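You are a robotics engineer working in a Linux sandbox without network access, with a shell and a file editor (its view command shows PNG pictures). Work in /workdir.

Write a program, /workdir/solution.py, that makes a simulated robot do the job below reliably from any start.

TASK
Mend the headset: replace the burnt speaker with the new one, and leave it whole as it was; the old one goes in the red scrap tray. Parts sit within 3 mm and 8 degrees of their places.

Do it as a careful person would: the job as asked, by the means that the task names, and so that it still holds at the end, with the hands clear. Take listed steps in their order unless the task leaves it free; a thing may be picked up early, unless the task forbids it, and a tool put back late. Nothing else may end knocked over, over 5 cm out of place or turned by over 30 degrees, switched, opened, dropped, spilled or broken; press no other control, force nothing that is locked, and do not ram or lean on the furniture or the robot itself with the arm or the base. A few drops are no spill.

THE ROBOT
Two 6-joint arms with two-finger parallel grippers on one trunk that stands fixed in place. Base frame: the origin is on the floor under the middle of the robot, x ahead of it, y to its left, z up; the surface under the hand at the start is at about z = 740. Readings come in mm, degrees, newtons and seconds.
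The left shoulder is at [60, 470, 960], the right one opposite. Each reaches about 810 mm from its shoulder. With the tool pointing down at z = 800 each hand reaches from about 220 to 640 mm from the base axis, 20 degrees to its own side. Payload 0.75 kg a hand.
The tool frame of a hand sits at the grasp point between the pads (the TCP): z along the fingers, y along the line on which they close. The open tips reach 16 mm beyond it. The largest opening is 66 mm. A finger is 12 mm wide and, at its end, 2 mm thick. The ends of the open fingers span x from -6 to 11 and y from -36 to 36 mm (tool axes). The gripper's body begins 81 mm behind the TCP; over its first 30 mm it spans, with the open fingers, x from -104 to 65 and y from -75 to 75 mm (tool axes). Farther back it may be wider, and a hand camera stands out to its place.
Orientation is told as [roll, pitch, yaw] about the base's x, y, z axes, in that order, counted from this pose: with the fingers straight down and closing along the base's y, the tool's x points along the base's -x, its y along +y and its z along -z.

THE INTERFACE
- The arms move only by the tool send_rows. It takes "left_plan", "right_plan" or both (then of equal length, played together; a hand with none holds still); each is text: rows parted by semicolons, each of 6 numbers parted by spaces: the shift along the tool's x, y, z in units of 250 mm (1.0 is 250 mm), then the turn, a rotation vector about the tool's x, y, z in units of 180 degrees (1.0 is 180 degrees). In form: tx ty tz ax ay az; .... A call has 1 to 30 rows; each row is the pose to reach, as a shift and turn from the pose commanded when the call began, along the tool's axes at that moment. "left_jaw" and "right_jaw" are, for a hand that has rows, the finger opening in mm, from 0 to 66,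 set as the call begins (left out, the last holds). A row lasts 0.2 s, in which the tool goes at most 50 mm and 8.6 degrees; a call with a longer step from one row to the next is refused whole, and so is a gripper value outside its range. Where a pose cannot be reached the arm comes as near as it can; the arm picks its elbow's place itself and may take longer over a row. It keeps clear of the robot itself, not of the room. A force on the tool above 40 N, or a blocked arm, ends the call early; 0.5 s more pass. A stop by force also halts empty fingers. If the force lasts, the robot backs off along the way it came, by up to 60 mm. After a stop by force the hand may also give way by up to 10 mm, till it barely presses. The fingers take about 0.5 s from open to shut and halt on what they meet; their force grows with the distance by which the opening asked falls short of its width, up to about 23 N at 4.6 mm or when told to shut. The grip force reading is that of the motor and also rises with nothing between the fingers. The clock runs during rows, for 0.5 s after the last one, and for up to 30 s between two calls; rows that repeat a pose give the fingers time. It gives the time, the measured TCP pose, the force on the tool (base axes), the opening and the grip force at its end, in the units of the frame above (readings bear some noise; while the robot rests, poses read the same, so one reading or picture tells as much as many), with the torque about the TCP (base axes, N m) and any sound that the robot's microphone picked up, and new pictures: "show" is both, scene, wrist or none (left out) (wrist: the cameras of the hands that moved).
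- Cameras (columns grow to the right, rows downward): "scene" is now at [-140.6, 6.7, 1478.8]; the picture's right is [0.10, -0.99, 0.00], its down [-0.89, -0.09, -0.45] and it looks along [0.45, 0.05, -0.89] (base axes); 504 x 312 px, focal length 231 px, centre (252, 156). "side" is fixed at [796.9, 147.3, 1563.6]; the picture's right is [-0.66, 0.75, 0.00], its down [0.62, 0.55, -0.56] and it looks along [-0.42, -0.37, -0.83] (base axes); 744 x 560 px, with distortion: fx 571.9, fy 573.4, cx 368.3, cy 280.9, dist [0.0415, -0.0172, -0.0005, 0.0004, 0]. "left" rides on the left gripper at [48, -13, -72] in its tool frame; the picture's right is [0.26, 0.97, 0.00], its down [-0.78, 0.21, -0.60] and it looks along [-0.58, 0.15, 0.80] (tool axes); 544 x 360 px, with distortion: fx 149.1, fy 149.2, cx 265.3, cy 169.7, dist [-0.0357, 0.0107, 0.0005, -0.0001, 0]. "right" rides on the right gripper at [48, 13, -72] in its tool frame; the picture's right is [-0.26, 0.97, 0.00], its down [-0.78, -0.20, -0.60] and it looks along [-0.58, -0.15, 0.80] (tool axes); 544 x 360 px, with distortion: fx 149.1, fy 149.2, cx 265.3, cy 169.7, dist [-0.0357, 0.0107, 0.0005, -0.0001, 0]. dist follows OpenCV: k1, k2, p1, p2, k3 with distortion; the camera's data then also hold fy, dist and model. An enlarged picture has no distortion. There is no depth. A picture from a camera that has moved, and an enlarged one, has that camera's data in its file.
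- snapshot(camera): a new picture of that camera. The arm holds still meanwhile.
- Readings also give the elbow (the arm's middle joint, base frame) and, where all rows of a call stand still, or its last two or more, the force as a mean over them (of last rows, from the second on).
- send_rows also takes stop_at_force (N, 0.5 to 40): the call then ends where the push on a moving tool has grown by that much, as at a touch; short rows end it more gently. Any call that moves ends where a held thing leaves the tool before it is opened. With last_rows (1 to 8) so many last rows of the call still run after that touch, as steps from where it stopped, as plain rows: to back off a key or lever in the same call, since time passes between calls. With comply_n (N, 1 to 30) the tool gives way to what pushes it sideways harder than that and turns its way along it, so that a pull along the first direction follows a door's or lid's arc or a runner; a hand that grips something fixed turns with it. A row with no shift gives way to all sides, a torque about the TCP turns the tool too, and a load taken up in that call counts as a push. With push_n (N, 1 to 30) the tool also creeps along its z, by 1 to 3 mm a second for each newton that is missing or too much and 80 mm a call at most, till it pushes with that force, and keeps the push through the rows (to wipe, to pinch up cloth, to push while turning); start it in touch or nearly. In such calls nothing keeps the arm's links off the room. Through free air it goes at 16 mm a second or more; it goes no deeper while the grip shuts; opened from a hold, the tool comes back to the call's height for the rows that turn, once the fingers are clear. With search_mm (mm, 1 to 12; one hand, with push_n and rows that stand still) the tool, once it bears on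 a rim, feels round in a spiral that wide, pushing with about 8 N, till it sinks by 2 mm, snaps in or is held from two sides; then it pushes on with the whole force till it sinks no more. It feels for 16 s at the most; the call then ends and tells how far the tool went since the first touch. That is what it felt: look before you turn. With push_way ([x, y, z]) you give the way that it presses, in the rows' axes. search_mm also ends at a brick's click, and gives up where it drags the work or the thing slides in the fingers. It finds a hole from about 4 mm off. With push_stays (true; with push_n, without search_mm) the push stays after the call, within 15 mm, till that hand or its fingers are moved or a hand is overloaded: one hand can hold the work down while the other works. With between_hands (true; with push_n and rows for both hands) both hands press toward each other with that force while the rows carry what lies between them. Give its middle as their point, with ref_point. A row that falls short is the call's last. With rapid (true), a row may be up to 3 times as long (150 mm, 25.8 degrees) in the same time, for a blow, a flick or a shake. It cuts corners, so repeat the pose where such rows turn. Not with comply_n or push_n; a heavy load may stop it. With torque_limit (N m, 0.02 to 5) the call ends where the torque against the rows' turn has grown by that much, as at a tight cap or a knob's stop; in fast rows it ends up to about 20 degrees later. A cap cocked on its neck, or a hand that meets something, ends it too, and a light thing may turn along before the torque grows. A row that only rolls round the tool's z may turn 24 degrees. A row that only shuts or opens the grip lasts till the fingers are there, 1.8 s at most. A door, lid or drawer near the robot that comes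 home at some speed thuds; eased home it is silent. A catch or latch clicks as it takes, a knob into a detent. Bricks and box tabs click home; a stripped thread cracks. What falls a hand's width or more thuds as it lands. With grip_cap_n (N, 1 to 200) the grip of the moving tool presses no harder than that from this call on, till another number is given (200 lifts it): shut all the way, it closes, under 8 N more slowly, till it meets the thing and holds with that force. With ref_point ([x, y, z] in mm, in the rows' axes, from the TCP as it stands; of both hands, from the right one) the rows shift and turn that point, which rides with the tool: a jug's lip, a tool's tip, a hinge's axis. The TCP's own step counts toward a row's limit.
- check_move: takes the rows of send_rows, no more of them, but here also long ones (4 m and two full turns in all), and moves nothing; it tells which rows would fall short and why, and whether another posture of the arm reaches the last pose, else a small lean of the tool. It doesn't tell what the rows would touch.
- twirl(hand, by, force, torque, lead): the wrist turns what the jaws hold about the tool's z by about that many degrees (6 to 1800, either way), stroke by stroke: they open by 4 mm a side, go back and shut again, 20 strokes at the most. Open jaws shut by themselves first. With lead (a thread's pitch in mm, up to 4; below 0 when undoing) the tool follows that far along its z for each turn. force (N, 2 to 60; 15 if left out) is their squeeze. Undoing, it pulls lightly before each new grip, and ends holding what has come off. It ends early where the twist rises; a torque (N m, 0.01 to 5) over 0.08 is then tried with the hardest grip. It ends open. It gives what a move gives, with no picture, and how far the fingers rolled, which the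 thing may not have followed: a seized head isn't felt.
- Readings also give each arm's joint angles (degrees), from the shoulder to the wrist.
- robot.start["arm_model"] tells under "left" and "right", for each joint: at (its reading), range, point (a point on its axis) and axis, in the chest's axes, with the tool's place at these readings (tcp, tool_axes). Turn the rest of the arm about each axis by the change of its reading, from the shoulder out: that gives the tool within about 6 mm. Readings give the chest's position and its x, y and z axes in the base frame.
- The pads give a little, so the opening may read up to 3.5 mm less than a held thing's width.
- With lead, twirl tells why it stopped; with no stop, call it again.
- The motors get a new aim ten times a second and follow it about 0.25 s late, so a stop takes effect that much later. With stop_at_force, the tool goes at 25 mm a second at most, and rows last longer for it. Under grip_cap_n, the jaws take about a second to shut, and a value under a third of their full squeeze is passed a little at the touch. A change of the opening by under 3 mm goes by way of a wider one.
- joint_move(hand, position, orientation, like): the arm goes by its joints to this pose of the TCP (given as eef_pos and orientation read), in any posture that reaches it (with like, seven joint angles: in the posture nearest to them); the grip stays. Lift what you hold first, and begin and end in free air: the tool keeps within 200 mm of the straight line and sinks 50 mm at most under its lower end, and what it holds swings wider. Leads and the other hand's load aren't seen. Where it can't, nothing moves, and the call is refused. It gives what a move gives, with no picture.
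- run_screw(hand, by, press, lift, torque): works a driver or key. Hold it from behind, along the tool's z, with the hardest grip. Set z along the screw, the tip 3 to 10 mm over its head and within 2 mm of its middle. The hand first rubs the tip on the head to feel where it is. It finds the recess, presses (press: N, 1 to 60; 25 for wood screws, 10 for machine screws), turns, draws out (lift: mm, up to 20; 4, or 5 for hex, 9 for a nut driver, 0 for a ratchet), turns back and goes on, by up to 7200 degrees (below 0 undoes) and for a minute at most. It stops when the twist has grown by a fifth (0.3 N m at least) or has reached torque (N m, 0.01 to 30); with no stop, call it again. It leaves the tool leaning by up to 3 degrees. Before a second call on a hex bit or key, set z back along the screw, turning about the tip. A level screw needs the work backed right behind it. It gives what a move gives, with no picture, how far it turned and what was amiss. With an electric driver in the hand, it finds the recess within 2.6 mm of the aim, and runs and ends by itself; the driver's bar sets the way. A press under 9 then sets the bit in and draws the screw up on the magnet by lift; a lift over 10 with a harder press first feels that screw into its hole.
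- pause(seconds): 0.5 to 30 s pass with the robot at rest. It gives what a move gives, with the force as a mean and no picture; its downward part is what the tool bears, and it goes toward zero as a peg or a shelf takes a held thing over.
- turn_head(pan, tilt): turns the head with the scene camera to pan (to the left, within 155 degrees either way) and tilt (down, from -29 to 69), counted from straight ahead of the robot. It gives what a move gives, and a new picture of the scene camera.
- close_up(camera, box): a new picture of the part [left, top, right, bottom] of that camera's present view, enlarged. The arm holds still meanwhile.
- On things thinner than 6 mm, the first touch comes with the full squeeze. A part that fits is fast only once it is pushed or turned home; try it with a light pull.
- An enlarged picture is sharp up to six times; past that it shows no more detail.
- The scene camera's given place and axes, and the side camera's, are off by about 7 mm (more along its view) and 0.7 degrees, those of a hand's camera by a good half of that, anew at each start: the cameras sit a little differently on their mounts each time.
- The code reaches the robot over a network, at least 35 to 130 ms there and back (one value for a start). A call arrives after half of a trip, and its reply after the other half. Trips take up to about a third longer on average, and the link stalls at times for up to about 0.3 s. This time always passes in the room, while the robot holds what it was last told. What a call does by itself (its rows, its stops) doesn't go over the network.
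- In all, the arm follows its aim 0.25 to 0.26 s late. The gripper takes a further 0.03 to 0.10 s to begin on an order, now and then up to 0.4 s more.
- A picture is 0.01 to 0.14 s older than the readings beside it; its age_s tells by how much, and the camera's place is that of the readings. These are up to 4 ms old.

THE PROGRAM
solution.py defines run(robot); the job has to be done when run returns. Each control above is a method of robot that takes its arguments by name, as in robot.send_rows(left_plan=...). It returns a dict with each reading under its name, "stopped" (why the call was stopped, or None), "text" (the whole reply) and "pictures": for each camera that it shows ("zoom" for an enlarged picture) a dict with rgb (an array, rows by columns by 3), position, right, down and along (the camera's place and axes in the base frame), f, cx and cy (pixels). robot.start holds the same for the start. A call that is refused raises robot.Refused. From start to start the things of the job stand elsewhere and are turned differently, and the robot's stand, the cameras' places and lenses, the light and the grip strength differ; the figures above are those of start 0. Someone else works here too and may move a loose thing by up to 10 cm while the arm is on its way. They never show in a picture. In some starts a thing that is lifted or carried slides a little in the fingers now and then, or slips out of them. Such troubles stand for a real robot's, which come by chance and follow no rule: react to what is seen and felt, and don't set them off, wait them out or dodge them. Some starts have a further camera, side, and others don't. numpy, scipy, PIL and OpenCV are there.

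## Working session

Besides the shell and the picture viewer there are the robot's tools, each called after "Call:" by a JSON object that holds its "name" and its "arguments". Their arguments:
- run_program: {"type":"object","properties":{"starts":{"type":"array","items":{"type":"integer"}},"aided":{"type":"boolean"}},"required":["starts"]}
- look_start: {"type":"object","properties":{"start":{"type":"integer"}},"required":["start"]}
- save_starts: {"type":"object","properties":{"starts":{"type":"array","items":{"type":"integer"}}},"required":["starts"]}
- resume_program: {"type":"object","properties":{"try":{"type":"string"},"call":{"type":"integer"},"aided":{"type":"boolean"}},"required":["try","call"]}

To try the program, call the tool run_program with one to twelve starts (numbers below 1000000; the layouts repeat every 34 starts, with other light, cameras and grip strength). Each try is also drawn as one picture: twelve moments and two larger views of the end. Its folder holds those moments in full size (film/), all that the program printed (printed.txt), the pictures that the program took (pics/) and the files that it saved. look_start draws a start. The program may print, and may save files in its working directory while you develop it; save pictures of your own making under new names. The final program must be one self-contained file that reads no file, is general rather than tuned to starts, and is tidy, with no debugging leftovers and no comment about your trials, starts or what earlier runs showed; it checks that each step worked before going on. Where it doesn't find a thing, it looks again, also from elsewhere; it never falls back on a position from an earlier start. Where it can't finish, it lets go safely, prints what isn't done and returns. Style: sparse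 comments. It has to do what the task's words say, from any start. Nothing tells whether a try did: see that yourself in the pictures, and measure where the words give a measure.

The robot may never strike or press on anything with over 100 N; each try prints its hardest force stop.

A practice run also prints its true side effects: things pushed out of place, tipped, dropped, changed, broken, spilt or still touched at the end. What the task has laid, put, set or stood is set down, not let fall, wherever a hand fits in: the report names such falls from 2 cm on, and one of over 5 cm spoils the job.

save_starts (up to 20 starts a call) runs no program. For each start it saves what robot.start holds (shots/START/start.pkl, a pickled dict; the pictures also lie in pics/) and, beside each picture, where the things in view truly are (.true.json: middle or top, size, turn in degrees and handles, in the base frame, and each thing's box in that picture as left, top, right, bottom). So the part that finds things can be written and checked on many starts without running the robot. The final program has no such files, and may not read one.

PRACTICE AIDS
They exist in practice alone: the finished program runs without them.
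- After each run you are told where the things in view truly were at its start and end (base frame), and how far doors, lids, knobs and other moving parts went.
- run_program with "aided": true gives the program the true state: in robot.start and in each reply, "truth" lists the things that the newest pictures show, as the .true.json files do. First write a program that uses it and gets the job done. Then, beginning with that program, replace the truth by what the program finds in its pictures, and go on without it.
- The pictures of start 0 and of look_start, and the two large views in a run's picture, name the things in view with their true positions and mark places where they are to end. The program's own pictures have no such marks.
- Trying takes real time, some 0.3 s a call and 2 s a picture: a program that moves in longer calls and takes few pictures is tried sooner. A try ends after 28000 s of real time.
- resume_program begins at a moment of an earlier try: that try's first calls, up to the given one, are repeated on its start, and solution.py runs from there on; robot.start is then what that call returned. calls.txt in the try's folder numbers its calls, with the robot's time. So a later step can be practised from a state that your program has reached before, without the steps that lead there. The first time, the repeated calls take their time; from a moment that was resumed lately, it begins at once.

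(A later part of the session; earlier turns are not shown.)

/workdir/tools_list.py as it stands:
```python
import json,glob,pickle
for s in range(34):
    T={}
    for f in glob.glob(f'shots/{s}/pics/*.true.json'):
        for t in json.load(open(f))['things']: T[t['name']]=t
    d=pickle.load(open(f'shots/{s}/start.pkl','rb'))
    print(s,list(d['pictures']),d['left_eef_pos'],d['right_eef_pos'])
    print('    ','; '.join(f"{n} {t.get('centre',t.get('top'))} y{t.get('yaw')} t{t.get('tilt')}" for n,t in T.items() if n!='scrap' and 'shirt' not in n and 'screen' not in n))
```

View /workdir/runs/004_start1/film.png

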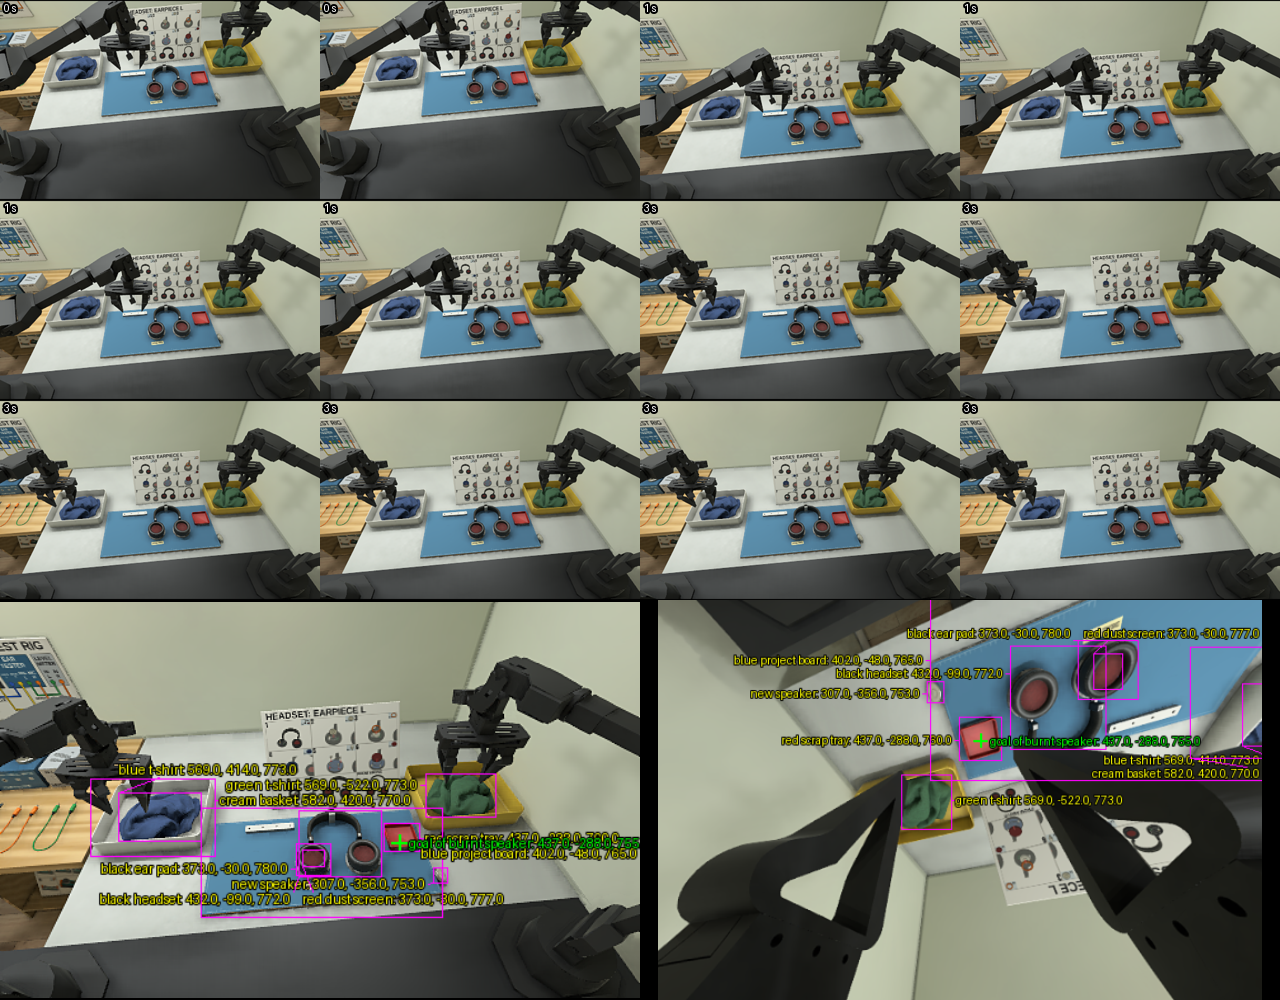

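View /workdir/runs/004_start1/pics/004_zoom.png

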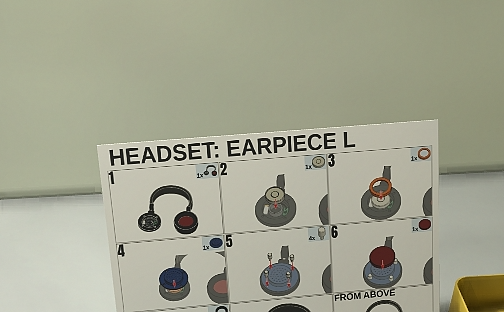

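View /workdir/runs/004_start1/pics/006_zoom.png

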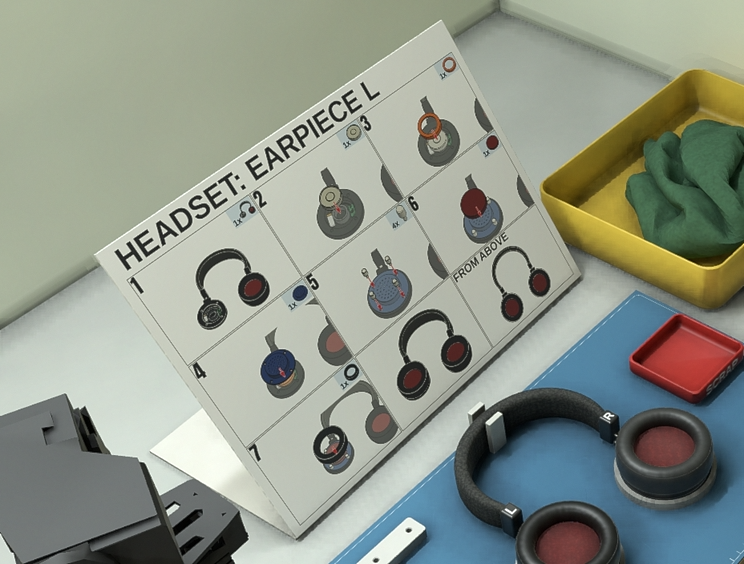

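View /workdir/runs/004_start1/pics/007_zoom.png

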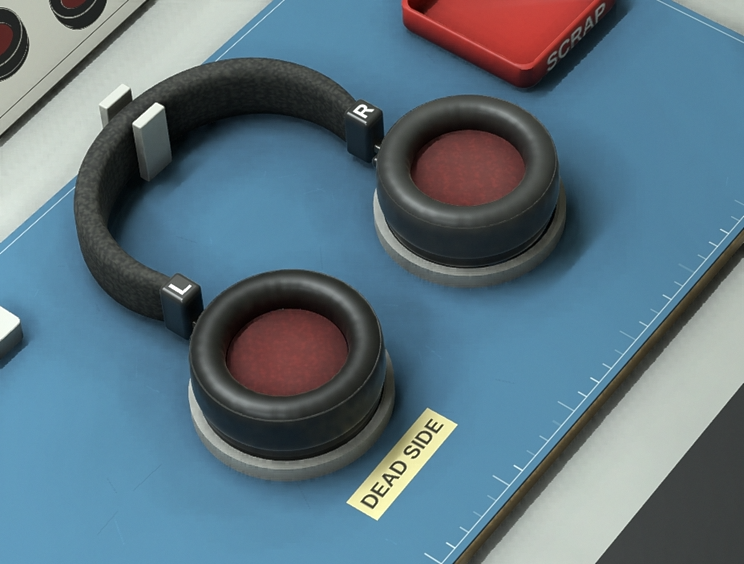

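View /workdir/runs/004_start1/pics/008_zoom.png

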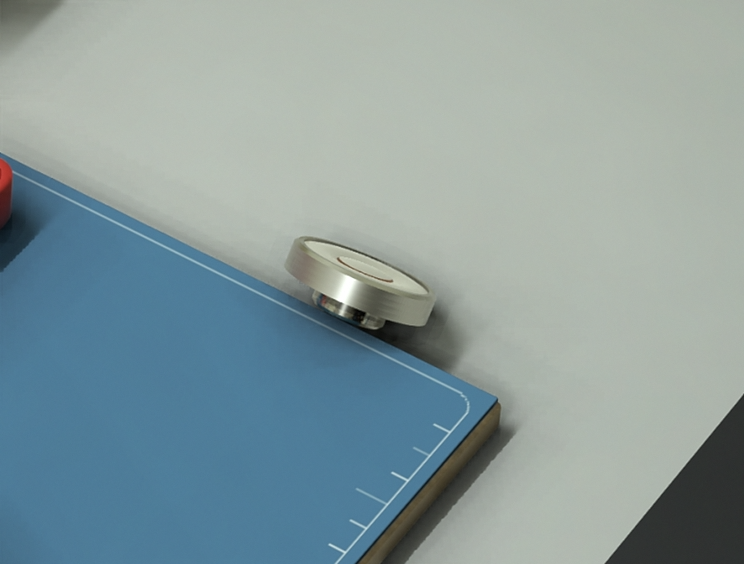

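```bash
cd /workdir; cat > solution.py <<'E'
import numpy as np
from PIL import Image
def run(robot):
    r=robot.turn_head(pan=-5,tilt=45)
    r=robot.joint_move(hand='left',position=[350,330,1050],orientation=[0,0,0])
    r=robot.joint_move(hand='right',position=[300,-400,1050],orientation=[0,0,0])
    r=robot.snapshot(camera='scene')
    for b in [[200,75,260,112],[250,75,320,118],[200,105,260,142],[250,105,320,148],[185,155,245,192]]:
        robot.close_up(camera='scene',box=b)
    for b in [[150,130,240,200],[130,160,230,235],[90,180,190,255],[90,220,190,295],[120,290,220,365]]:
        robot.close_up(camera='side',box=b)
    r=robot.joint_move(hand='right',position=[520,-60,900],orientation=[0,-30,0])
    print(r['text'])
    robot.snapshot(camera='right')
    for b in [[130,60,400,240],[180,100,300,180],[260,100,380,180]]:
        robot.close_up(camera='right',box=b)
E
```

```text
(no output)
```

Call:
{"name": "run_program", "arguments": {"starts": [1], "aided": true}}

```text
start 1: the program ran to its end; ended at 7 s after 19 calls; force stops 0; side effects: none; picture: runs/005_start1/film.png
truly, at the start (base frame, mm): new speaker middle [307.0, -356.0, 753.0], turned -93.0 degrees; red dust screen middle [373.0, -30.0, 777.0], turned -90.0 degrees; black ear pad middle [373.0, -30.0, 780.0], turned -90.0 degrees; scrap top [437.0, -288.0, 755.0], turned -90.0 degrees; red scrap tray middle [437.0, -288.0, 760.0], turned -90.0 degrees; blue project board middle [402.0, -48.0, 765.0], turned -90.0 degrees; black headset middle [432.0, -99.0, 772.0], turned -90.0 degrees; green t-shirt middle [569.0, -522.0, 773.0]
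truly, at the end (base frame, mm): new speaker middle [307.0, -356.0, 753.0], turned -93.0 degrees; red dust screen middle [373.0, -30.0, 777.0], turned -90.0 degrees; black ear pad middle [373.0, -30.0, 780.0], turned -90.0 degrees; scrap top [437.0, -288.0, 755.0], turned -90.0 degrees; black headset middle [432.0, -99.0, 772.0], turned -90.0 degrees; blue project board middle [402.0, -48.0, 765.0], turned -90.0 degrees; headset leaflet middle [698.0, -123.0, 873.0], turned -87.0 degrees; red scrap tray middle [437.0, -288.0, 760.0], turned -90.0 degrees; blue t-shirt middle [569.0, 414.0, 773.0]; cream basket middle [582.0, 420.0, 770.0], turned -90.0 degrees
time: 6.8
left_eef_pos: [350.3, 329.1, 1042.7]
left_orientation: [0.6, 1.2, 0.0]
left_contact_force: [2.5, -1.7, 1.2]
left_moment: [0.01, 0.05, -0.04]
left_finger_gap: 66.1
left_grasp_force: 0.1
left_joint angles: [25.9, -5.9, 0.0, 100.1, 0.1, 87.2, 25.8]
left_elbow: [86.5, 458.0, 1268.7]
right_eef_pos: [514.8, -63.5, 889.0]
right_orientation: [-1.2, -28.8, 0.7]
right_contact_force: [-4.0, -3.5, -0.7]
right_moment: [-0.04, 0.05, -0.01]
right_finger_gap: 66.0
right_grasp_force: 0.1
right_joint angles: [48.8, 44.4, 0.0, 58.8, -25.5, 60.2, 58.0]
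right_elbow: [225.8, -278.9, 1133.5]
chest position: [-0.0, -0.0, 960.0]
chest axes: [[1.0, 0.0, 0.0], [0.0, 1.0, 0.0], [0.0, 0.0, 1.0]]
head pan, tilt: [-5.0, 45.0]
```

```bash
cd /workdir; ls runs/005_start1/pics/*.png; cat > mont.py <<'E'
import sys
from PIL import Image, ImageDraw
out=sys.argv[1]; cols=int(sys.argv[2]); w=int(sys.argv[3]); fs=sys.argv[4:]
ims=[Image.open(f).convert('RGB') for f in fs]
ims=[i.resize((w,int(i.height*w/i.width)),Image.LANCZOS) for i in ims]
h=max(i.height for i in ims); rows=(len(ims)+cols-1)//cols
M=Image.new('RGB',(w*cols,h*rows))
for k,i in enumerate(ims):
    ImageDraw.Draw(i).text((3,3),'/'.join(fs[k].split('/')[-3:]).replace('pics/',''),fill=(255,255,0))
    M.paste(i,(w*(k%cols),h*(k//cols)))
M.save(out)
E
cd runs/005_start1/pics; python3 /workdir/mont.py /workdir/pics/m1.png 2 744 005_zoom.png 006_zoom.png 007_zoom.png 008_zoom.png 009_zoom.png; python3 /workdir/mont.py /workdir/pics/m2.png 2 744 010_zoom.png 011_zoom.png 012_zoom.png 013_zoom.png;  python3 /workdir/mont.py /workdir/pics/m3.png 2 744 016_right.png 017_zoom.png 018_zoom.png 019_zoom.png
```

```text
runs/005_start1/pics/000_left.png
runs/005_start1/pics/000_right.png
runs/005_start1/pics/000_scene.png
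runs/005_start1/pics/000_side.png
runs/005_start1/pics/001_scene.png
runs/005_start1/pics/004_scene.png
runs/005_start1/pics/005_zoom.png
runs/005_start1/pics/006_zoom.png
runs/005_start1/pics/007_zoom.png
runs/005_start1/pics/008_zoom.png
runs/005_start1/pics/009_zoom.png
runs/005_start1/pics/010_zoom.png
runs/005_start1/pics/011_zoom.png
runs/005_start1/pics/012_zoom.png
runs/005_start1/pics/013_zoom.png
runs/005_start1/pics/014_zoom.png
runs/005_start1/pics/016_right.png
runs/005_start1/pics/017_zoom.png
runs/005_start1/pics/018_zoom.png
runs/005_start1/pics/019_zoom.png
```

View /workdir/pics/m1.png

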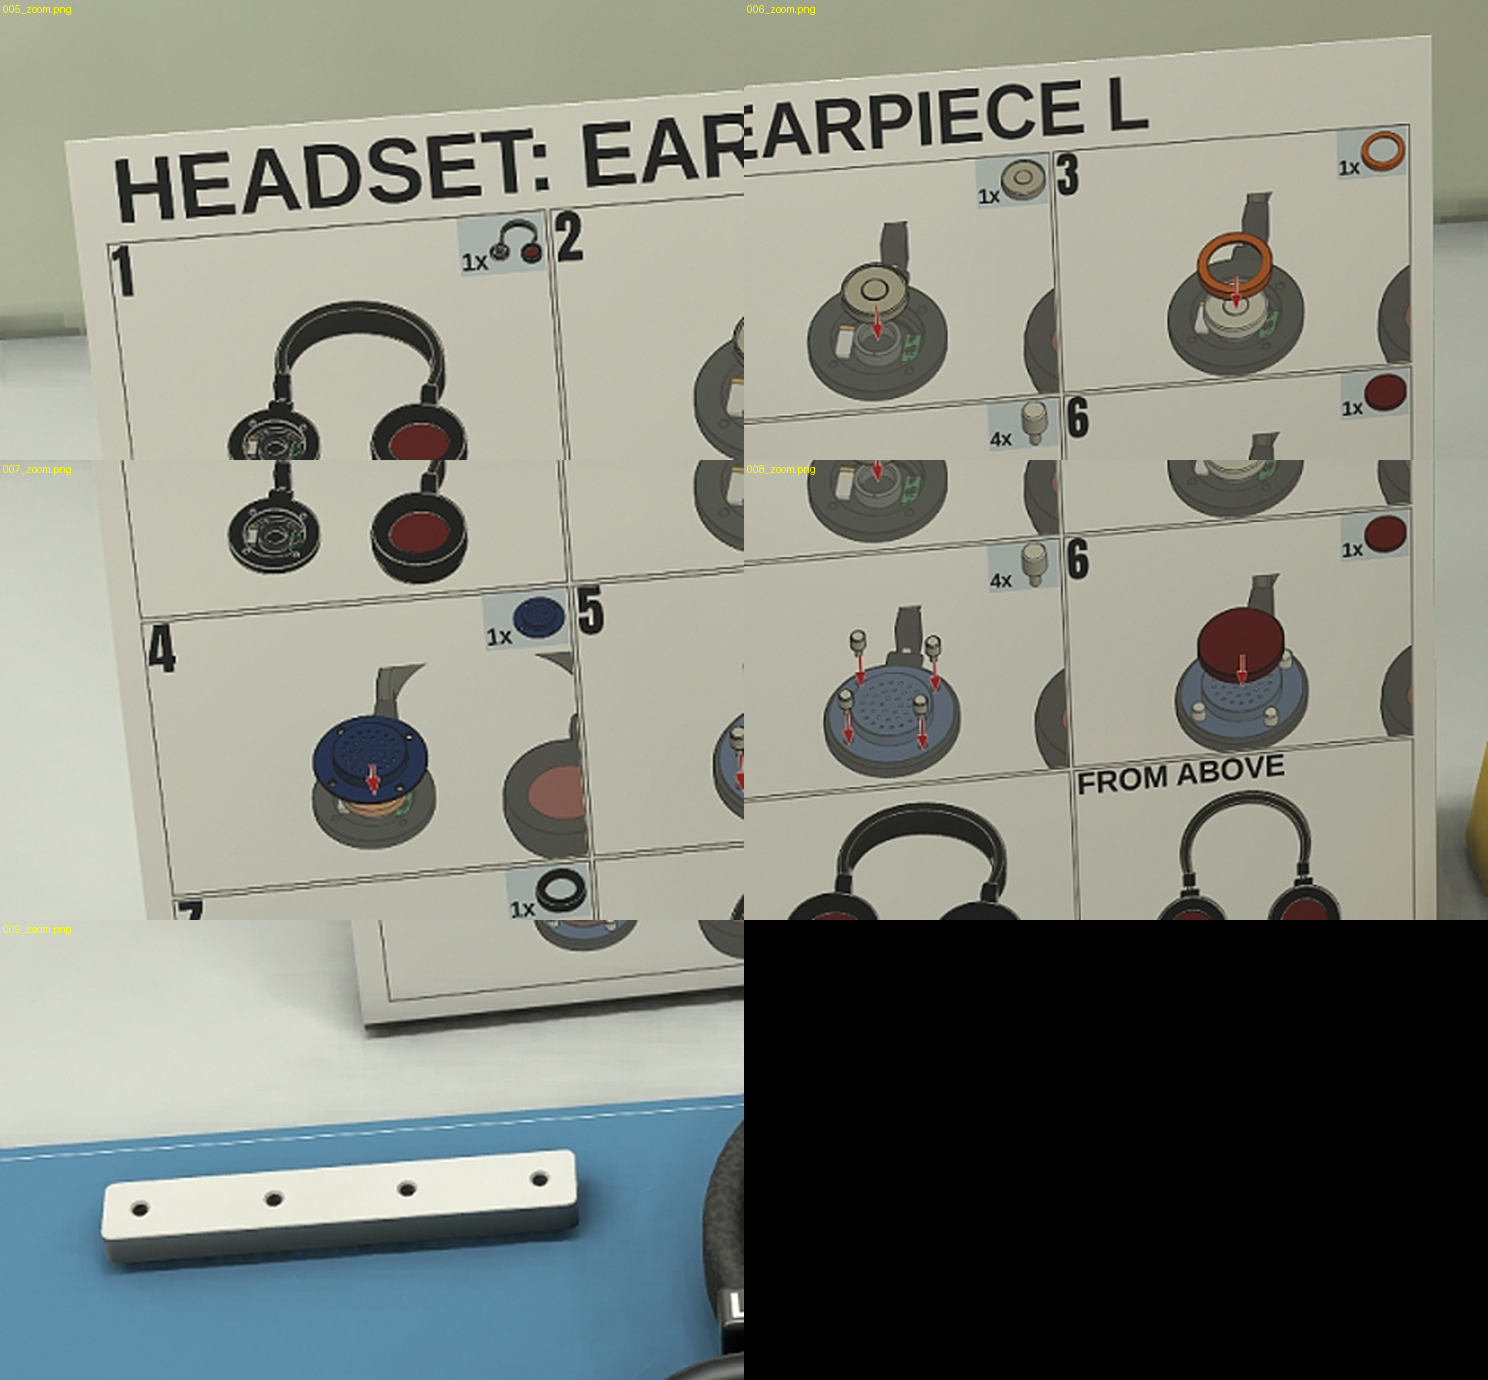

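View /workdir/pics/m2.png

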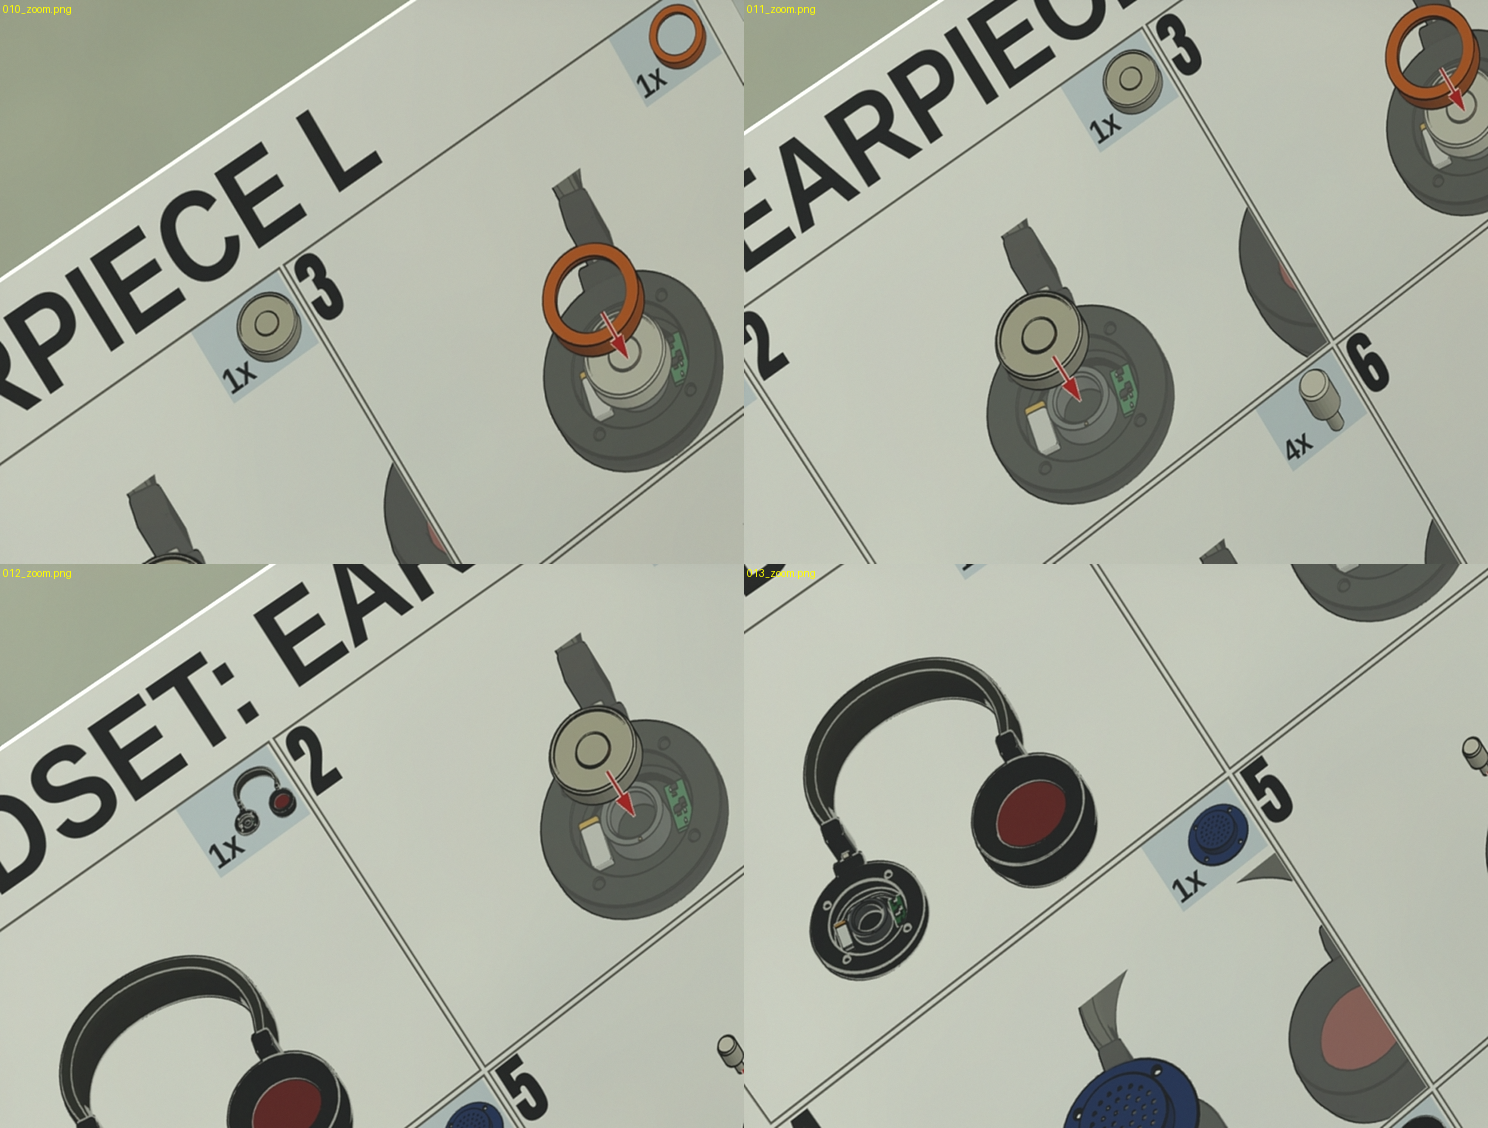

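View /workdir/pics/m3.png

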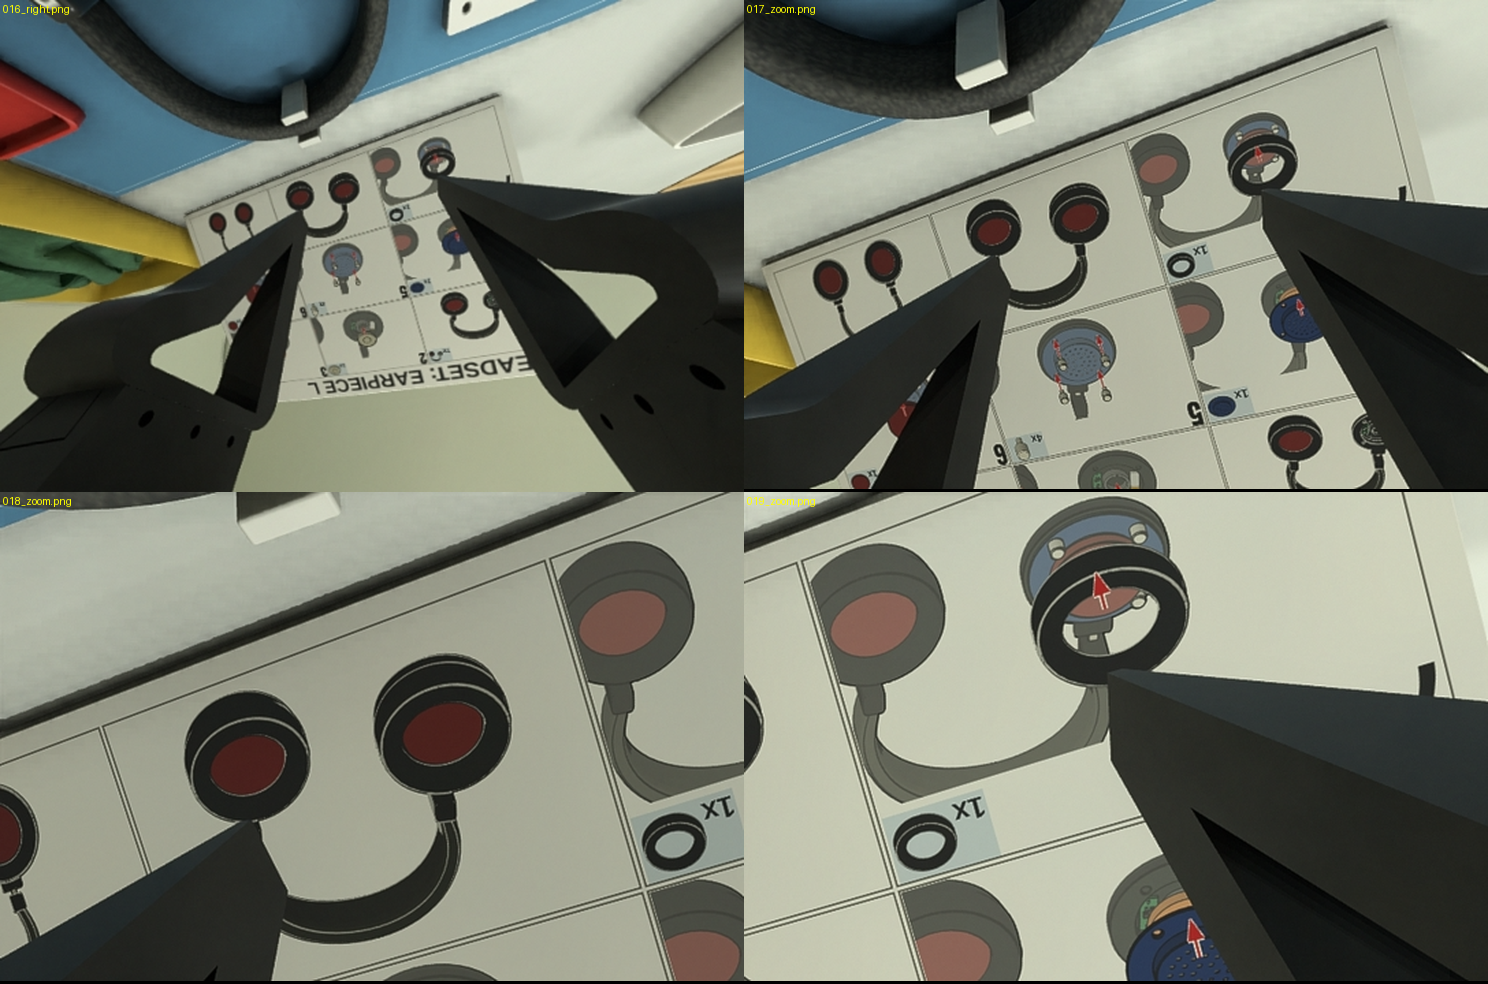

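```bash
cd /workdir
cat > lib0.py <<'E'
import numpy as np, pickle, json
from scipy.spatial.transform import Rotation as Rot
R0=np.diag([-1.,1,-1])
def rmat(o): return Rot.from_euler('xyz',o,degrees=True).as_matrix()@R0
def rpy(R): return Rot.from_matrix(R@R0).as_euler('xyz',degrees=True)
LOG=[]
class Arm:
    def __init__(s,robot,side,r=None):
        s.robot=robot; s.side=side; s.take(r or robot.start); s.cp=s.p.copy(); s.cR=s.R.copy()
    def take(s,r):
        s.r=r; h=s.side
        s.p=np.array(r[h+'_eef_pos'],float); s.R=rmat(r[h+'_orientation']); s.F=np.array(r[h+'_contact_force']); s.gap=r[h+'_finger_gap']
        return r
    def show(s,tag=''):
        h=s.side;r=s.r
        print(tag,'t',r['time'],'cmd',s.cp.round(1),rpy(s.cR).round(1),'p',s.p,r[h+'_orientation'],'F',s.F,'M',r[h+'_moment'],'gap',s.gap,r[h+'_grasp_force'],'q',r[h+'_joint angles'],r['stopped'] or '', ' | '.join(l for l in r['text'].split('\n') if not l.startswith(('left_','right_','time','chest','head'))))
    def jm(s,p,o):
        s.take(s.robot.joint_move(hand=s.side,position=list(map(float,p)),orientation=list(map(float,o)))); s.cp=np.array(p,float); s.cR=rmat(o)
    def cmd(s,p,R=None,step=25,hold=0,jaw=None,**kw):
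        p=np.array(p,float); R=s.cR if R is None else R
        d=s.cR.T@(p-s.cp); w=Rot.from_matrix(s.cR.T@R).as_rotvec(degrees=True)
        n=int(min(30-hold,max(1,np.ceil(np.linalg.norm(d)/step),np.ceil(np.linalg.norm(w)/7))))
        rows=[np.r_[d/250,w/180]*min(1,(i+1)/n) for i in range(n+hold)]
        kw[s.side+'_plan']='; '.join(' '.join('%.6f'%v for v in r) for r in rows)
        if jaw is not None: kw[s.side+'_jaw']=jaw
        off=s.cp-s.p
        r=s.take(s.robot.send_rows(**kw)); s.cp=p; s.cR=R
        if r['stopped']: s.cp=s.p+off
        return r
    def goto(s,p,R=None,n=2,**kw):
        p=np.array(p,float); R=s.R if R is None else R
        for i in range(n):
            s.cmd(s.cp+p-s.p,R@s.R.T@s.cR,**kw)
    def snap(s,tag,box=None,cam=None):
        cam=cam or s.side
        r=s.robot.snapshot(camera=cam) if box is None else s.robot.close_up(camera=cam,box=box)
        pic=r['pictures'][cam if box is None else 'zoom']
        LOG.append(dict(tag=tag,pic=pic,p=s.p.copy(),R=s.R.copy(),q=s.r[s.side+'_joint angles'],gap=s.gap,truth=r.get('truth'),side=s.side,cam=cam))
        return pic
def dump(name='log.pkl'): pickle.dump(LOG,open(name,'wb'))
E
cat > solution.py <<'E'
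import sys,os; sys.path.insert(0,'/workdir')
from lib0 import *
def run(robot):
    print(os.getcwd(), robot.start.get('truth'))
    L=Arm(robot,'left'); R=Arm(robot,'right')
    R.jm([300,-400,1050],[0,0,0])
    for p,o in [([400,40,950],[0,0,0]),([423,20,880],[0,0,0]),([423,20,830],[0,0,0]),([423,20,830],[0,0,-45]),([423,20,830],[0,0,-90]),([423,20,830],[0,0,45]),([423,20,830],[0,0,90]),([350,150,830],[0,0,0]),([500,200,830],[0,0,0])]:
        L.jm(p,o); L.show('jm'); L.snap('a')
    L.jm([423,20,830],[0,0,0]); L.show()
    for ax in range(3):
      for sg in (1,-1):
        for i in range(5):
            d=np.zeros(3); d[ax]=sg*1.5
            L.cmd(L.cp+d); L.show('s')
    L.snap('b')
    L.snap('z',[180,100,360,220])
    dump()
E
```

```text
(no output)
```

Call:
{"name": "run_program", "arguments": {"starts": [2], "aided": true}}

```text
start 2: the program ran to its end; ended at 39 s after 52 calls; force stops 0; side effects: none; picture: runs/006_start2/film.png
truly, at the start (base frame, mm): new speaker middle [324.0, -85.0, 758.0], turned -99.0 degrees; red dust screen middle [423.0, 20.0, 777.0], turned -90.0 degrees; black ear pad middle [423.0, 20.0, 780.0], turned -90.0 degrees; scrap top [312.0, -232.0, 755.0], turned -158.0 degrees; red scrap tray middle [312.0, -232.0, 760.0], turned -158.0 degrees; black headset middle [482.0, -49.0, 772.0], turned -90.0 degrees; blue project board middle [452.0, 2.0, 765.0], turned -90.0 degrees
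truly, at the end (base frame, mm): new speaker middle [324.0, -85.0, 758.0], turned -99.0 degrees; blue speaker plate middle [423.0, 20.0, 773.0], turned -90.0 degrees; white pin middle [446.0, -3.0, 769.0], turned -90.0 degrees; white pin middle [446.0, 43.0, 769.0], turned -90.0 degrees; red dust screen middle [423.0, 20.0, 777.0], turned -90.0 degrees; black ear pad middle [423.0, 20.0, 780.0], turned -90.0 degrees; scrap top [312.0, -232.0, 755.0], turned -158.0 degrees; blue project board middle [452.0, 2.0, 765.0], turned -90.0 degrees; black headset middle [482.0, -49.0, 772.0], turned -90.0 degrees; red scrap tray middle [312.0, -232.0, 760.0], turned -158.0 degrees; headset leaflet middle [782.0, -58.0, 873.0], turned -85.0 degrees; green t-shirt middle [619.0, -472.0, 773.0]; yellow basket middle [632.0, -466.0, 770.0], turned -90.0 degrees
0.4, 50.9]  left joints allow a turn about the tool's z of: [220.0, -120.0]
s t 31.9 cmd [423.   20.  831.5] [0. 0. 0.] p [422.5  24.1 821.7] [0.9, 0.6, 0.1] F [-4.1  4.8 -0.6] M [-0.11, -0.02, 0.02] gap 65.9 0.1 q [50.9, 56.6, 0.0, 43.7, 0.0, 80.7, 50.9]  left joints allow a turn about the tool's z of: [220.0, -120.0]
s t 32.6 cmd [423.  20. 833.] [0. 0. 0.] p [422.1  23.8 821.8] [0.9, 0.6, 0.1] F [-1.2  0.9  0.8] M [-0.06, -0.03, 0.02] gap 65.9 0.1 q [50.9, 56.6, 0.0, 43.7, 0.0, 80.8, 51.0]  left joints allow a turn about the tool's z of: [220.0, -120.0]
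s t 33.4 cmd [423.   20.  834.5] [0. 0. 0.] p [421.8  24.  821.9] [1.0, 0.7, 0.1] F [-2.2  3.5 -0.5] M [-0.06, -0.05, -0.01] gap 65.9 0.1 q [51.0, 56.6, 0.0, 43.7, 0.0, 81.0, 51.0]  left joints allow a turn about the tool's z of: [220.0, -120.0]
s t 34.1 cmd [423.  20. 836.] [0. 0. 0.] p [421.8  23.9 821.9] [1.0, 0.7, 0.1] F [-0.1  1.1 -0.4] M [-0.08, -0.03, -0.02] gap 65.9 0.2 q [51.0, 56.6, 0.0, 43.7, 0.0, 81.0, 51.0]  left joints allow a turn about the tool's z of: [220.0, -120.0]
s t 34.9 cmd [423.   20.  837.5] [0. 0. 0.] p [421.3  24.5 823.5] [1.2, 0.9, 0.1] F [-2.4  3.5  0.4] M [-0.09, -0.08, -0.01] gap 65.9 0.1 q [51.0, 56.6, 0.0, 43.4, 0.0, 81.5, 51.0]  left joints allow a turn about the tool's z of: [220.0, -120.0]
s t 35.6 cmd [423.  20. 836.] [0. 0. 0.] p [421.4  24.4 823.6] [1.2, 0.9, 0.1] F [ 0.5  0.2 -0.4] M [0.0, 0.02, 0.0] gap 65.9 0.2 q [51.0, 56.6, 0.0, 43.4, 0.0, 81.5, 51.0]  left joints allow a turn about the tool's z of: [220.0, -120.0]
s t 36.4 cmd [423.   20.  834.5] [0. 0. 0.] p [421.4  24.4 823.6] [1.2, 0.9, 0.1] F [-1.2  1.7  0. ] M [0.03, 0.06, 0.02] gap 65.9 0.1 q [51.0, 56.6, 0.0, 43.3, 0.0, 81.5, 51.0]  left joints allow a turn about the tool's z of: [220.0, -120.0]
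s t 37.1 cmd [423.  20. 833.] [0. 0. 0.] p [421.7  23.9 823.5] [1.0, 0.8, 0.1] F [-0.6  1.5  0.8] M [0.08, 0.08, 0.0] gap 65.9 0.0 q [51.0, 56.6, 0.0, 43.3, 0.0, 81.3, 51.0]  left joints allow a turn about the tool's z of: [220.0, -120.0]
s t 37.9 cmd [423.   20.  831.5] [0. 0. 0.] p [422.1  23.4 823.4] [0.9, 0.6, 0.1] F [0.2 1.  0.6] M [0.13, 0.06, -0.02] gap 65.9 0.0 q [51.0, 56.7, 0.0, 43.3, 0.0, 81.1, 51.0]  left joints allow a turn about the tool's z of: [220.0, -120.0]
s t 38.6 cmd [423.  20. 830.] [0. 0. 0.] p [422.7  22.9 823.3] [0.7, 0.5, 0.1] F [-0.6  0.4  1.8] M [0.07, 0.06, -0.03] gap 65.9 0.1 q [51.0, 56.7, 0.0, 43.3, 0.0, 80.9, 51.0]  left joints allow a turn about the tool's z of: [220.0, -120.0]
```

```bash
cd /workdir; cut -c1-200 runs/006_start2/printed.txt | sed 's/left joints.*//' ; ls runs/006_start2 runs/006_start2/pics; find / -name log.pkl 2>/dev/null
```

```text
/workdir/runs/006_start2 [{'name': 'new speaker', 'centre': [324.0, -85.0, 758.0], 'size': [40.0, 40.0, 14.0], 'yaw': -99.0, 'tilt': 0, 'foot_top_z': [751.0, 765.0]}, {'name': 'red dust screen', 'cent
jm t 2.9 cmd [400.  40. 950.] [0. 0. 0.] p [399.   43.  941.2] [0.7, 0.7, -0.2] F [-3.5  4.  -1.6] M [-0.06, -0.06, -0.01] gap 65.9 0.0 q [51.5, 43.2, 0.0, 46.3, 0.1, 91.6, 51.3]  
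jm t 3.9 cmd [423.  20. 880.] [0. 0. 0.] p [417.8  22.7 871.2] [1.1, 1.0, -0.2] F [-3.6  5.4 -0.6] M [0.09, 0.11, 0.01] gap 65.9 0.1 q [51.3, 54.4, 0.0, 38.6, 0.1, 88.6, 51.0]  
jm t 4.9 cmd [423.  20. 830.] [0. 0. 0.] p [420.3  20.1 826.1] [0.4, 0.4, -0.2] F [ 0.  -0.8  1.4] M [0.06, 0.08, 0.0] gap 65.9 0.0 q [51.3, 56.3, 0.0, 43.6, 0.1, 80.7, 51.0]  
jm t 6.2 cmd [423.  20. 830.] [  0.   0. -45.] p [420.   22.4 821.3] [0.2, 1.1, -44.7] F [-3.7  5.8  0. ] M [-0.05, -0.1, -0.02] gap 65.9 0.0 q [51.2, 56.7, 0.0, 43.6, -0.1, 80.9, 6.5]  
jm t 7.6 cmd [423.  20. 830.] [  0.   0. -90.] p [419.4  23.  821.1] [-0.9, 1.1, -90.0] F [-3.7  5.4  0.3] M [-0.13, -0.04, 0.02] gap 65.9 0.0 q [51.2, 56.8, 0.0, 43.6, -0.1, 81.1, -38.8]  
jm t 10.1 cmd [423.  20. 830.] [ 0.  0. 45.] p [420.4  22.2 817.8] [1.1, -0.2, 44.6] F [ 2.5 -3.5  0.3] M [0.12, 0.02, -0.02] gap 65.9 0.1 q [51.2, 57.0, 0.0, 43.8, 0.0, 80.3, 95.7]  
jm t 11.5 cmd [423.  20. 830.] [ 0.  0. 90.] p [419.7  23.4 818.9] [1.0, -1.3, 89.8] F [-4.1  5.6  0.5] M [-0.06, -0.06, -0.03] gap 65.9 0.0 q [51.2, 57.0, 0.0, 43.6, 0.0, 81.0, 141.0]  
jm t 13.5 cmd [350. 150. 830.] [0. 0. 0.] p [346.1 152.4 816.5] [1.6, 1.4, 0.2] F [ 2.8 -3.3 -0.7] M [0.03, 0.06, 0.02] gap 65.9 0.1 q [48.0, 28.3, 0.0, 98.5, 0.0, 55.4, 48.1]  
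jm t 14.8 cmd [500. 200. 830.] [0. 0. 0.] p [495.8 203.8 822.8] [0.5, 0.7, 0.4] F [-4.1  1.9  0.6] M [0.01, -0.09, 0.01] gap 65.9 0.1 q [31.4, 40.9, 0.0, 73.8, 0.0, 66.2, 31.8]  
 t 16.2 cmd [423.  20. 830.] [0. 0. 0.] p [417.7  21.2 820.6] [0.8, 0.6, -0.5] F [-5.2  5.8 -1.2] M [-0.08, -0.04, 0.0] gap 65.9 0.0 q [51.4, 56.4, 0.0, 44.3, 0.0, 80.3, 50.9]  
s t 16.9 cmd [424.5  20.  830. ] [0. 0. 0.] p [419.9  21.8 821. ] [0.8, 0.6, -0.2] F [-4.   5.5 -0.3] M [-0.12, -0.05, -0.02] gap 65.9 0.0 q [51.2, 56.6, 0.0, 43.9, 0.0, 80.5, 50.9]  
s t 17.6 cmd [426.  20. 830.] [0. 0. 0.] p [421.6  22.2 821.3] [0.8, 0.6, -0.1] F [-4.8  5.5  0.5] M [-0.09, -0.04, 0.01] gap 65.9 0.0 q [51.1, 56.9, 0.0, 43.2, 0.0, 80.9, 50.9]  
s t 18.4 cmd [427.5  20.  830. ] [0. 0. 0.] p [422.5  21.7 821.3] [0.8, 0.6, 0.0] F [-4.1  6.   0.1] M [-0.07, -0.04, -0.02] gap 65.9 0.1 q [51.0, 57.3, 0.0, 42.4, 0.0, 81.4, 50.9]  
s t 19.1 cmd [429.  20. 830.] [0. 0. 0.] p [424.4  22.1 821.3] [0.8, 0.6, 0.1] F [-4.4  4.9 -1. ] M [-0.11, -0.03, 0.01] gap 65.9 0.1 q [50.9, 57.6, 0.0, 42.0, 0.0, 81.6, 50.9]  
s t 19.9 cmd [430.5  20.  830. ] [0. 0. 0.] p [425.4  21.5 821.3] [0.8, 0.6, 0.1] F [-4.4  4.9 -0.4] M [-0.08, -0.07, -0.01] gap 65.9 0.0 q [50.8, 58.0, 0.0, 41.2, 0.0, 81.9, 50.9]  
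s t 20.6 cmd [429.  20. 830.] [0. 0. 0.] p [425.5  21.5 821.3] [0.8, 0.6, 0.1] F [-2.4  1.6  0.1] M [-0.07, -0.01, 0.02] gap 65.9 0.1 q [50.8, 58.0, 0.0, 41.1, 0.0, 81.9, 50.9]  
s t 21.4 cmd [427.5  20.  830. ] [0. 0. 0.] p [425.3  21.7 820.9] [0.9, 0.7, 0.1] F [ 0.6 -1.2  0.9] M [-0.03, 0.07, 0.06] gap 65.9 0.0 q [50.8, 58.0, 0.0, 41.2, 0.0, 81.9, 50.9]  
s t 22.1 cmd [426.  20. 830.] [0. 0. 0.] p [424.4  22.8 818.3] [1.1, 0.8, 0.1] F [ 3.1 -3.7 -0.2] M [0.06, 0.05, -0.01] gap 65.9 0.0 q [50.8, 58.0, 0.0, 41.7, 0.0, 81.7, 50.9]  
s t 22.9 cmd [424.5  20.  830. ] [0. 0. 0.] p [423.2  23.6 815.1] [1.3, 1.0, 0.1] F [ 3.5 -2.7 -0.1] M [0.06, 0.02, 0.0] gap 65.9 0.1 q [50.9, 58.0, 0.0, 42.3, 0.0, 81.4, 50.9]  
s t 23.6 cmd [423.  20. 830.] [0. 0. 0.] p [421.3  24.9 811.2] [1.6, 1.2, 0.1] F [ 4.6 -5.2 -1.2] M [0.07, 0.07, -0.01] gap 65.9 0.0 q [51.0, 58.0, 0.0, 43.1, 0.0, 81.0, 51.0]  
s t 24.4 cmd [423.   21.5 830. ] [0. 0. 0.] p [419.  27. 806.] [2.0, 1.6, 0.1] F [ 5.  -7.  -0.7] M [0.05, 0.05, 0.03] gap 65.9 0.1 q [51.0, 57.9, 0.0, 44.3, 0.0, 80.4, 51.0]  
s t 25.1 cmd [423.  23. 830.] [0. 0. 0.] p [418.9  27.1 805.9] [2.0, 1.5, 0.1] F [ 5.6 -7.7 -0.7] M [0.05, 0.08, 0.01] gap 65.9 0.1 q [51.0, 57.9, 0.0, 44.4, 0.0, 80.3, 51.0]  
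s t 25.9 cmd [423.   24.5 830. ] [0. 0. 0.] p [417.7  28.7 806.3] [1.9, 1.5, 0.1] F [ 4.1 -6.1 -0.6] M [0.03, 0.04, -0.03] gap 65.9 0.2 q [51.0, 57.1, 0.0, 45.9, 0.0, 79.6, 51.0]  
s t 26.7 cmd [423.  26. 830.] [0. 0. 0.] p [417.1  30.5 807.1] [2.0, 1.5, 0.1] F [ 5.6 -6.2 -2. ] M [0.08, 0.06, -0.02] gap 65.9 0.1 q [50.9, 56.5, 0.0, 46.8, 0.0, 79.2, 50.9]  
s t 27.4 cmd [423.   27.5 830. ] [0. 0. 0.] p [417.   30.8 806.5] [2.0, 1.5, 0.1] F [ 4.6 -5.5 -1.1] M [0.07, 0.1, -0.03] gap 65.9 0.1 q [50.9, 56.5, 0.0, 47.0, 0.0, 79.0, 50.9]  
s t 28.2 cmd [423.  26. 830.] [0. 0. 0.] p [417.   30.8 806.7] [1.9, 1.5, 0.1] F [ 1.  -1.4 -0.6] M [-0.02, 0.0, 0.01] gap 65.9 0.0 q [50.9, 56.4, 0.0, 47.1, 0.0, 79.0, 50.9]  
s t 28.9 cmd [423.   24.5 830. ] [0. 0. 0.] p [417.6  30.4 807.6] [1.8, 1.4, 0.1] F [-1.3  1.7 -1.3] M [-0.07, -0.07, -0.01] gap 65.9 0.2 q [50.9, 56.4, 0.0, 46.9, 0.0, 79.1, 50.9]  
s t 29.7 cmd [423.  23. 830.] [0. 0. 0.] p [418.9  28.6 811.4] [1.5, 1.2, 0.1] F [-1.9  2.9 -1.3] M [-0.09, -0.06, -0.02] gap 65.9 0.1 q [50.9, 56.4, 0.0, 46.1, 0.0, 79.4, 50.9]  
s t 30.4 cmd [423.   21.5 830. ] [0. 0. 0.] p [420.5  26.7 815.8] [1.2, 0.9, 0.1] F [-2.1  3.5 -1.9] M [-0.06, -0.05, 0.02] gap 65.9 0.0 q [50.9, 56.4, 0.0, 45.3, 0.0, 79.8, 50.9]  
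s t 31.1 cmd [423.  20. 830.] [0. 0. 0.] p [422.5  24.3 820.3] [0.8, 0.6, 0.1] F [-3.4  5.6  0. ] M [-0.07, -0.04, 0.01] gap 65.9 0.1 q [50.9, 56.6, 0.0, 44.1, 0.0, 80.4, 50.9]  
s t 31.9 cmd [423.   20.  831.5] [0. 0. 0.] p [422.5  24.1 821.7] [0.9, 0.6, 0.1] F [-4.1  4.8 -0.6] M [-0.11, -0.02, 0.02] gap 65.9 0.1 q [50.9, 56.6, 0.0, 43.7, 0.0, 80.7, 50.9]  
s t 32.6 cmd [423.  20. 833.] [0. 0. 0.] p [422.1  23.8 821.8] [0.9, 0.6, 0.1] F [-1.2  0.9  0.8] M [-0.06, -0.03, 0.02] gap 65.9 0.1 q [50.9, 56.6, 0.0, 43.7, 0.0, 80.8, 51.0]  
s t 33.4 cmd [423.   20.  834.5] [0. 0. 0.] p [421.8  24.  821.9] [1.0, 0.7, 0.1] F [-2.2  3.5 -0.5] M [-0.06, -0.05, -0.01] gap 65.9 0.1 q [51.0, 56.6, 0.0, 43.7, 0.0, 81.0, 51.0]  
s t 34.1 cmd [423.  20. 836.] [0. 0. 0.] p [421.8  23.9 821.9] [1.0, 0.7, 0.1] F [-0.1  1.1 -0.4] M [-0.08, -0.03, -0.02] gap 65.9 0.2 q [51.0, 56.6, 0.0, 43.7, 0.0, 81.0, 51.0]  
s t 34.9 cmd [423.   20.  837.5] [0. 0. 0.] p [421.3  24.5 823.5] [1.2, 0.9, 0.1] F [-2.4  3.5  0.4] M [-0.09, -0.08, -0.01] gap 65.9 0.1 q [51.0, 56.6, 0.0, 43.4, 0.0, 81.5, 51.0]  
s t 35.6 cmd [423.  20. 836.] [0. 0. 0.] p [421.4  24.4 823.6] [1.2, 0.9, 0.1] F [ 0.5  0.2 -0.4] M [0.0, 0.02, 0.0] gap 65.9 0.2 q [51.0, 56.6, 0.0, 43.4, 0.0, 81.5, 51.0]  
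s t 36.4 cmd [423.   20.  834.5] [0. 0. 0.] p [421.4  24.4 823.6] [1.2, 0.9, 0.1] F [-1.2  1.7  0. ] M [0.03, 0.06, 0.02] gap 65.9 0.1 q [51.0, 56.6, 0.0, 43.3, 0.0, 81.5, 51.0]  
s t 37.1 cmd [423.  20. 833.] [0. 0. 0.] p [421.7  23.9 823.5] [1.0, 0.8, 0.1] F [-0.6  1.5  0.8] M [0.08, 0.08, 0.0] gap 65.9 0.0 q [51.0, 56.6, 0.0, 43.3, 0.0, 81.3, 51.0]  
s t 37.9 cmd [423.   20.  831.5] [0. 0. 0.] p [422.1  23.4 823.4] [0.9, 0.6, 0.1] F [0.2 1.  0.6] M [0.13, 0.06, -0.02] gap 65.9 0.0 q [51.0, 56.7, 0.0, 43.3, 0.0, 81.1, 51.0]  
s t 38.6 cmd [423.  20. 830.] [0. 0. 0.] p [422.7  22.9 823.3] [0.7, 0.5, 0.1] F [-0.6  0.4  1.8] M [0.07, 0.06, -0.03] gap 65.9 0.1 q [51.0, 56.7, 0.0, 43.3, 0.0, 80.9, 51.0]  
runs/006_start2:
calls.txt
film
film.png
log.pkl
pics
printed.txt
solution.py

runs/006_start2/pics:
000_left.json
000_left.png
000_right.json
000_right.png
000_scene.json
000_scene.png
000_side.json
000_side.png
003_left.json
003_left.png
005_left.json
005_left.png
007_left.json
007_left.png
010_left.json
010_left.png
012_left.json
012_left.png
014_left.json
014_left.png
017_left.json
017_left.png
019_left.json
019_left.png
021_left.json
021_left.png
058_left.json
058_left.png
059_zoom.json
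059_zoom.png
/workdir/runs/006_start2/log.pkl
```

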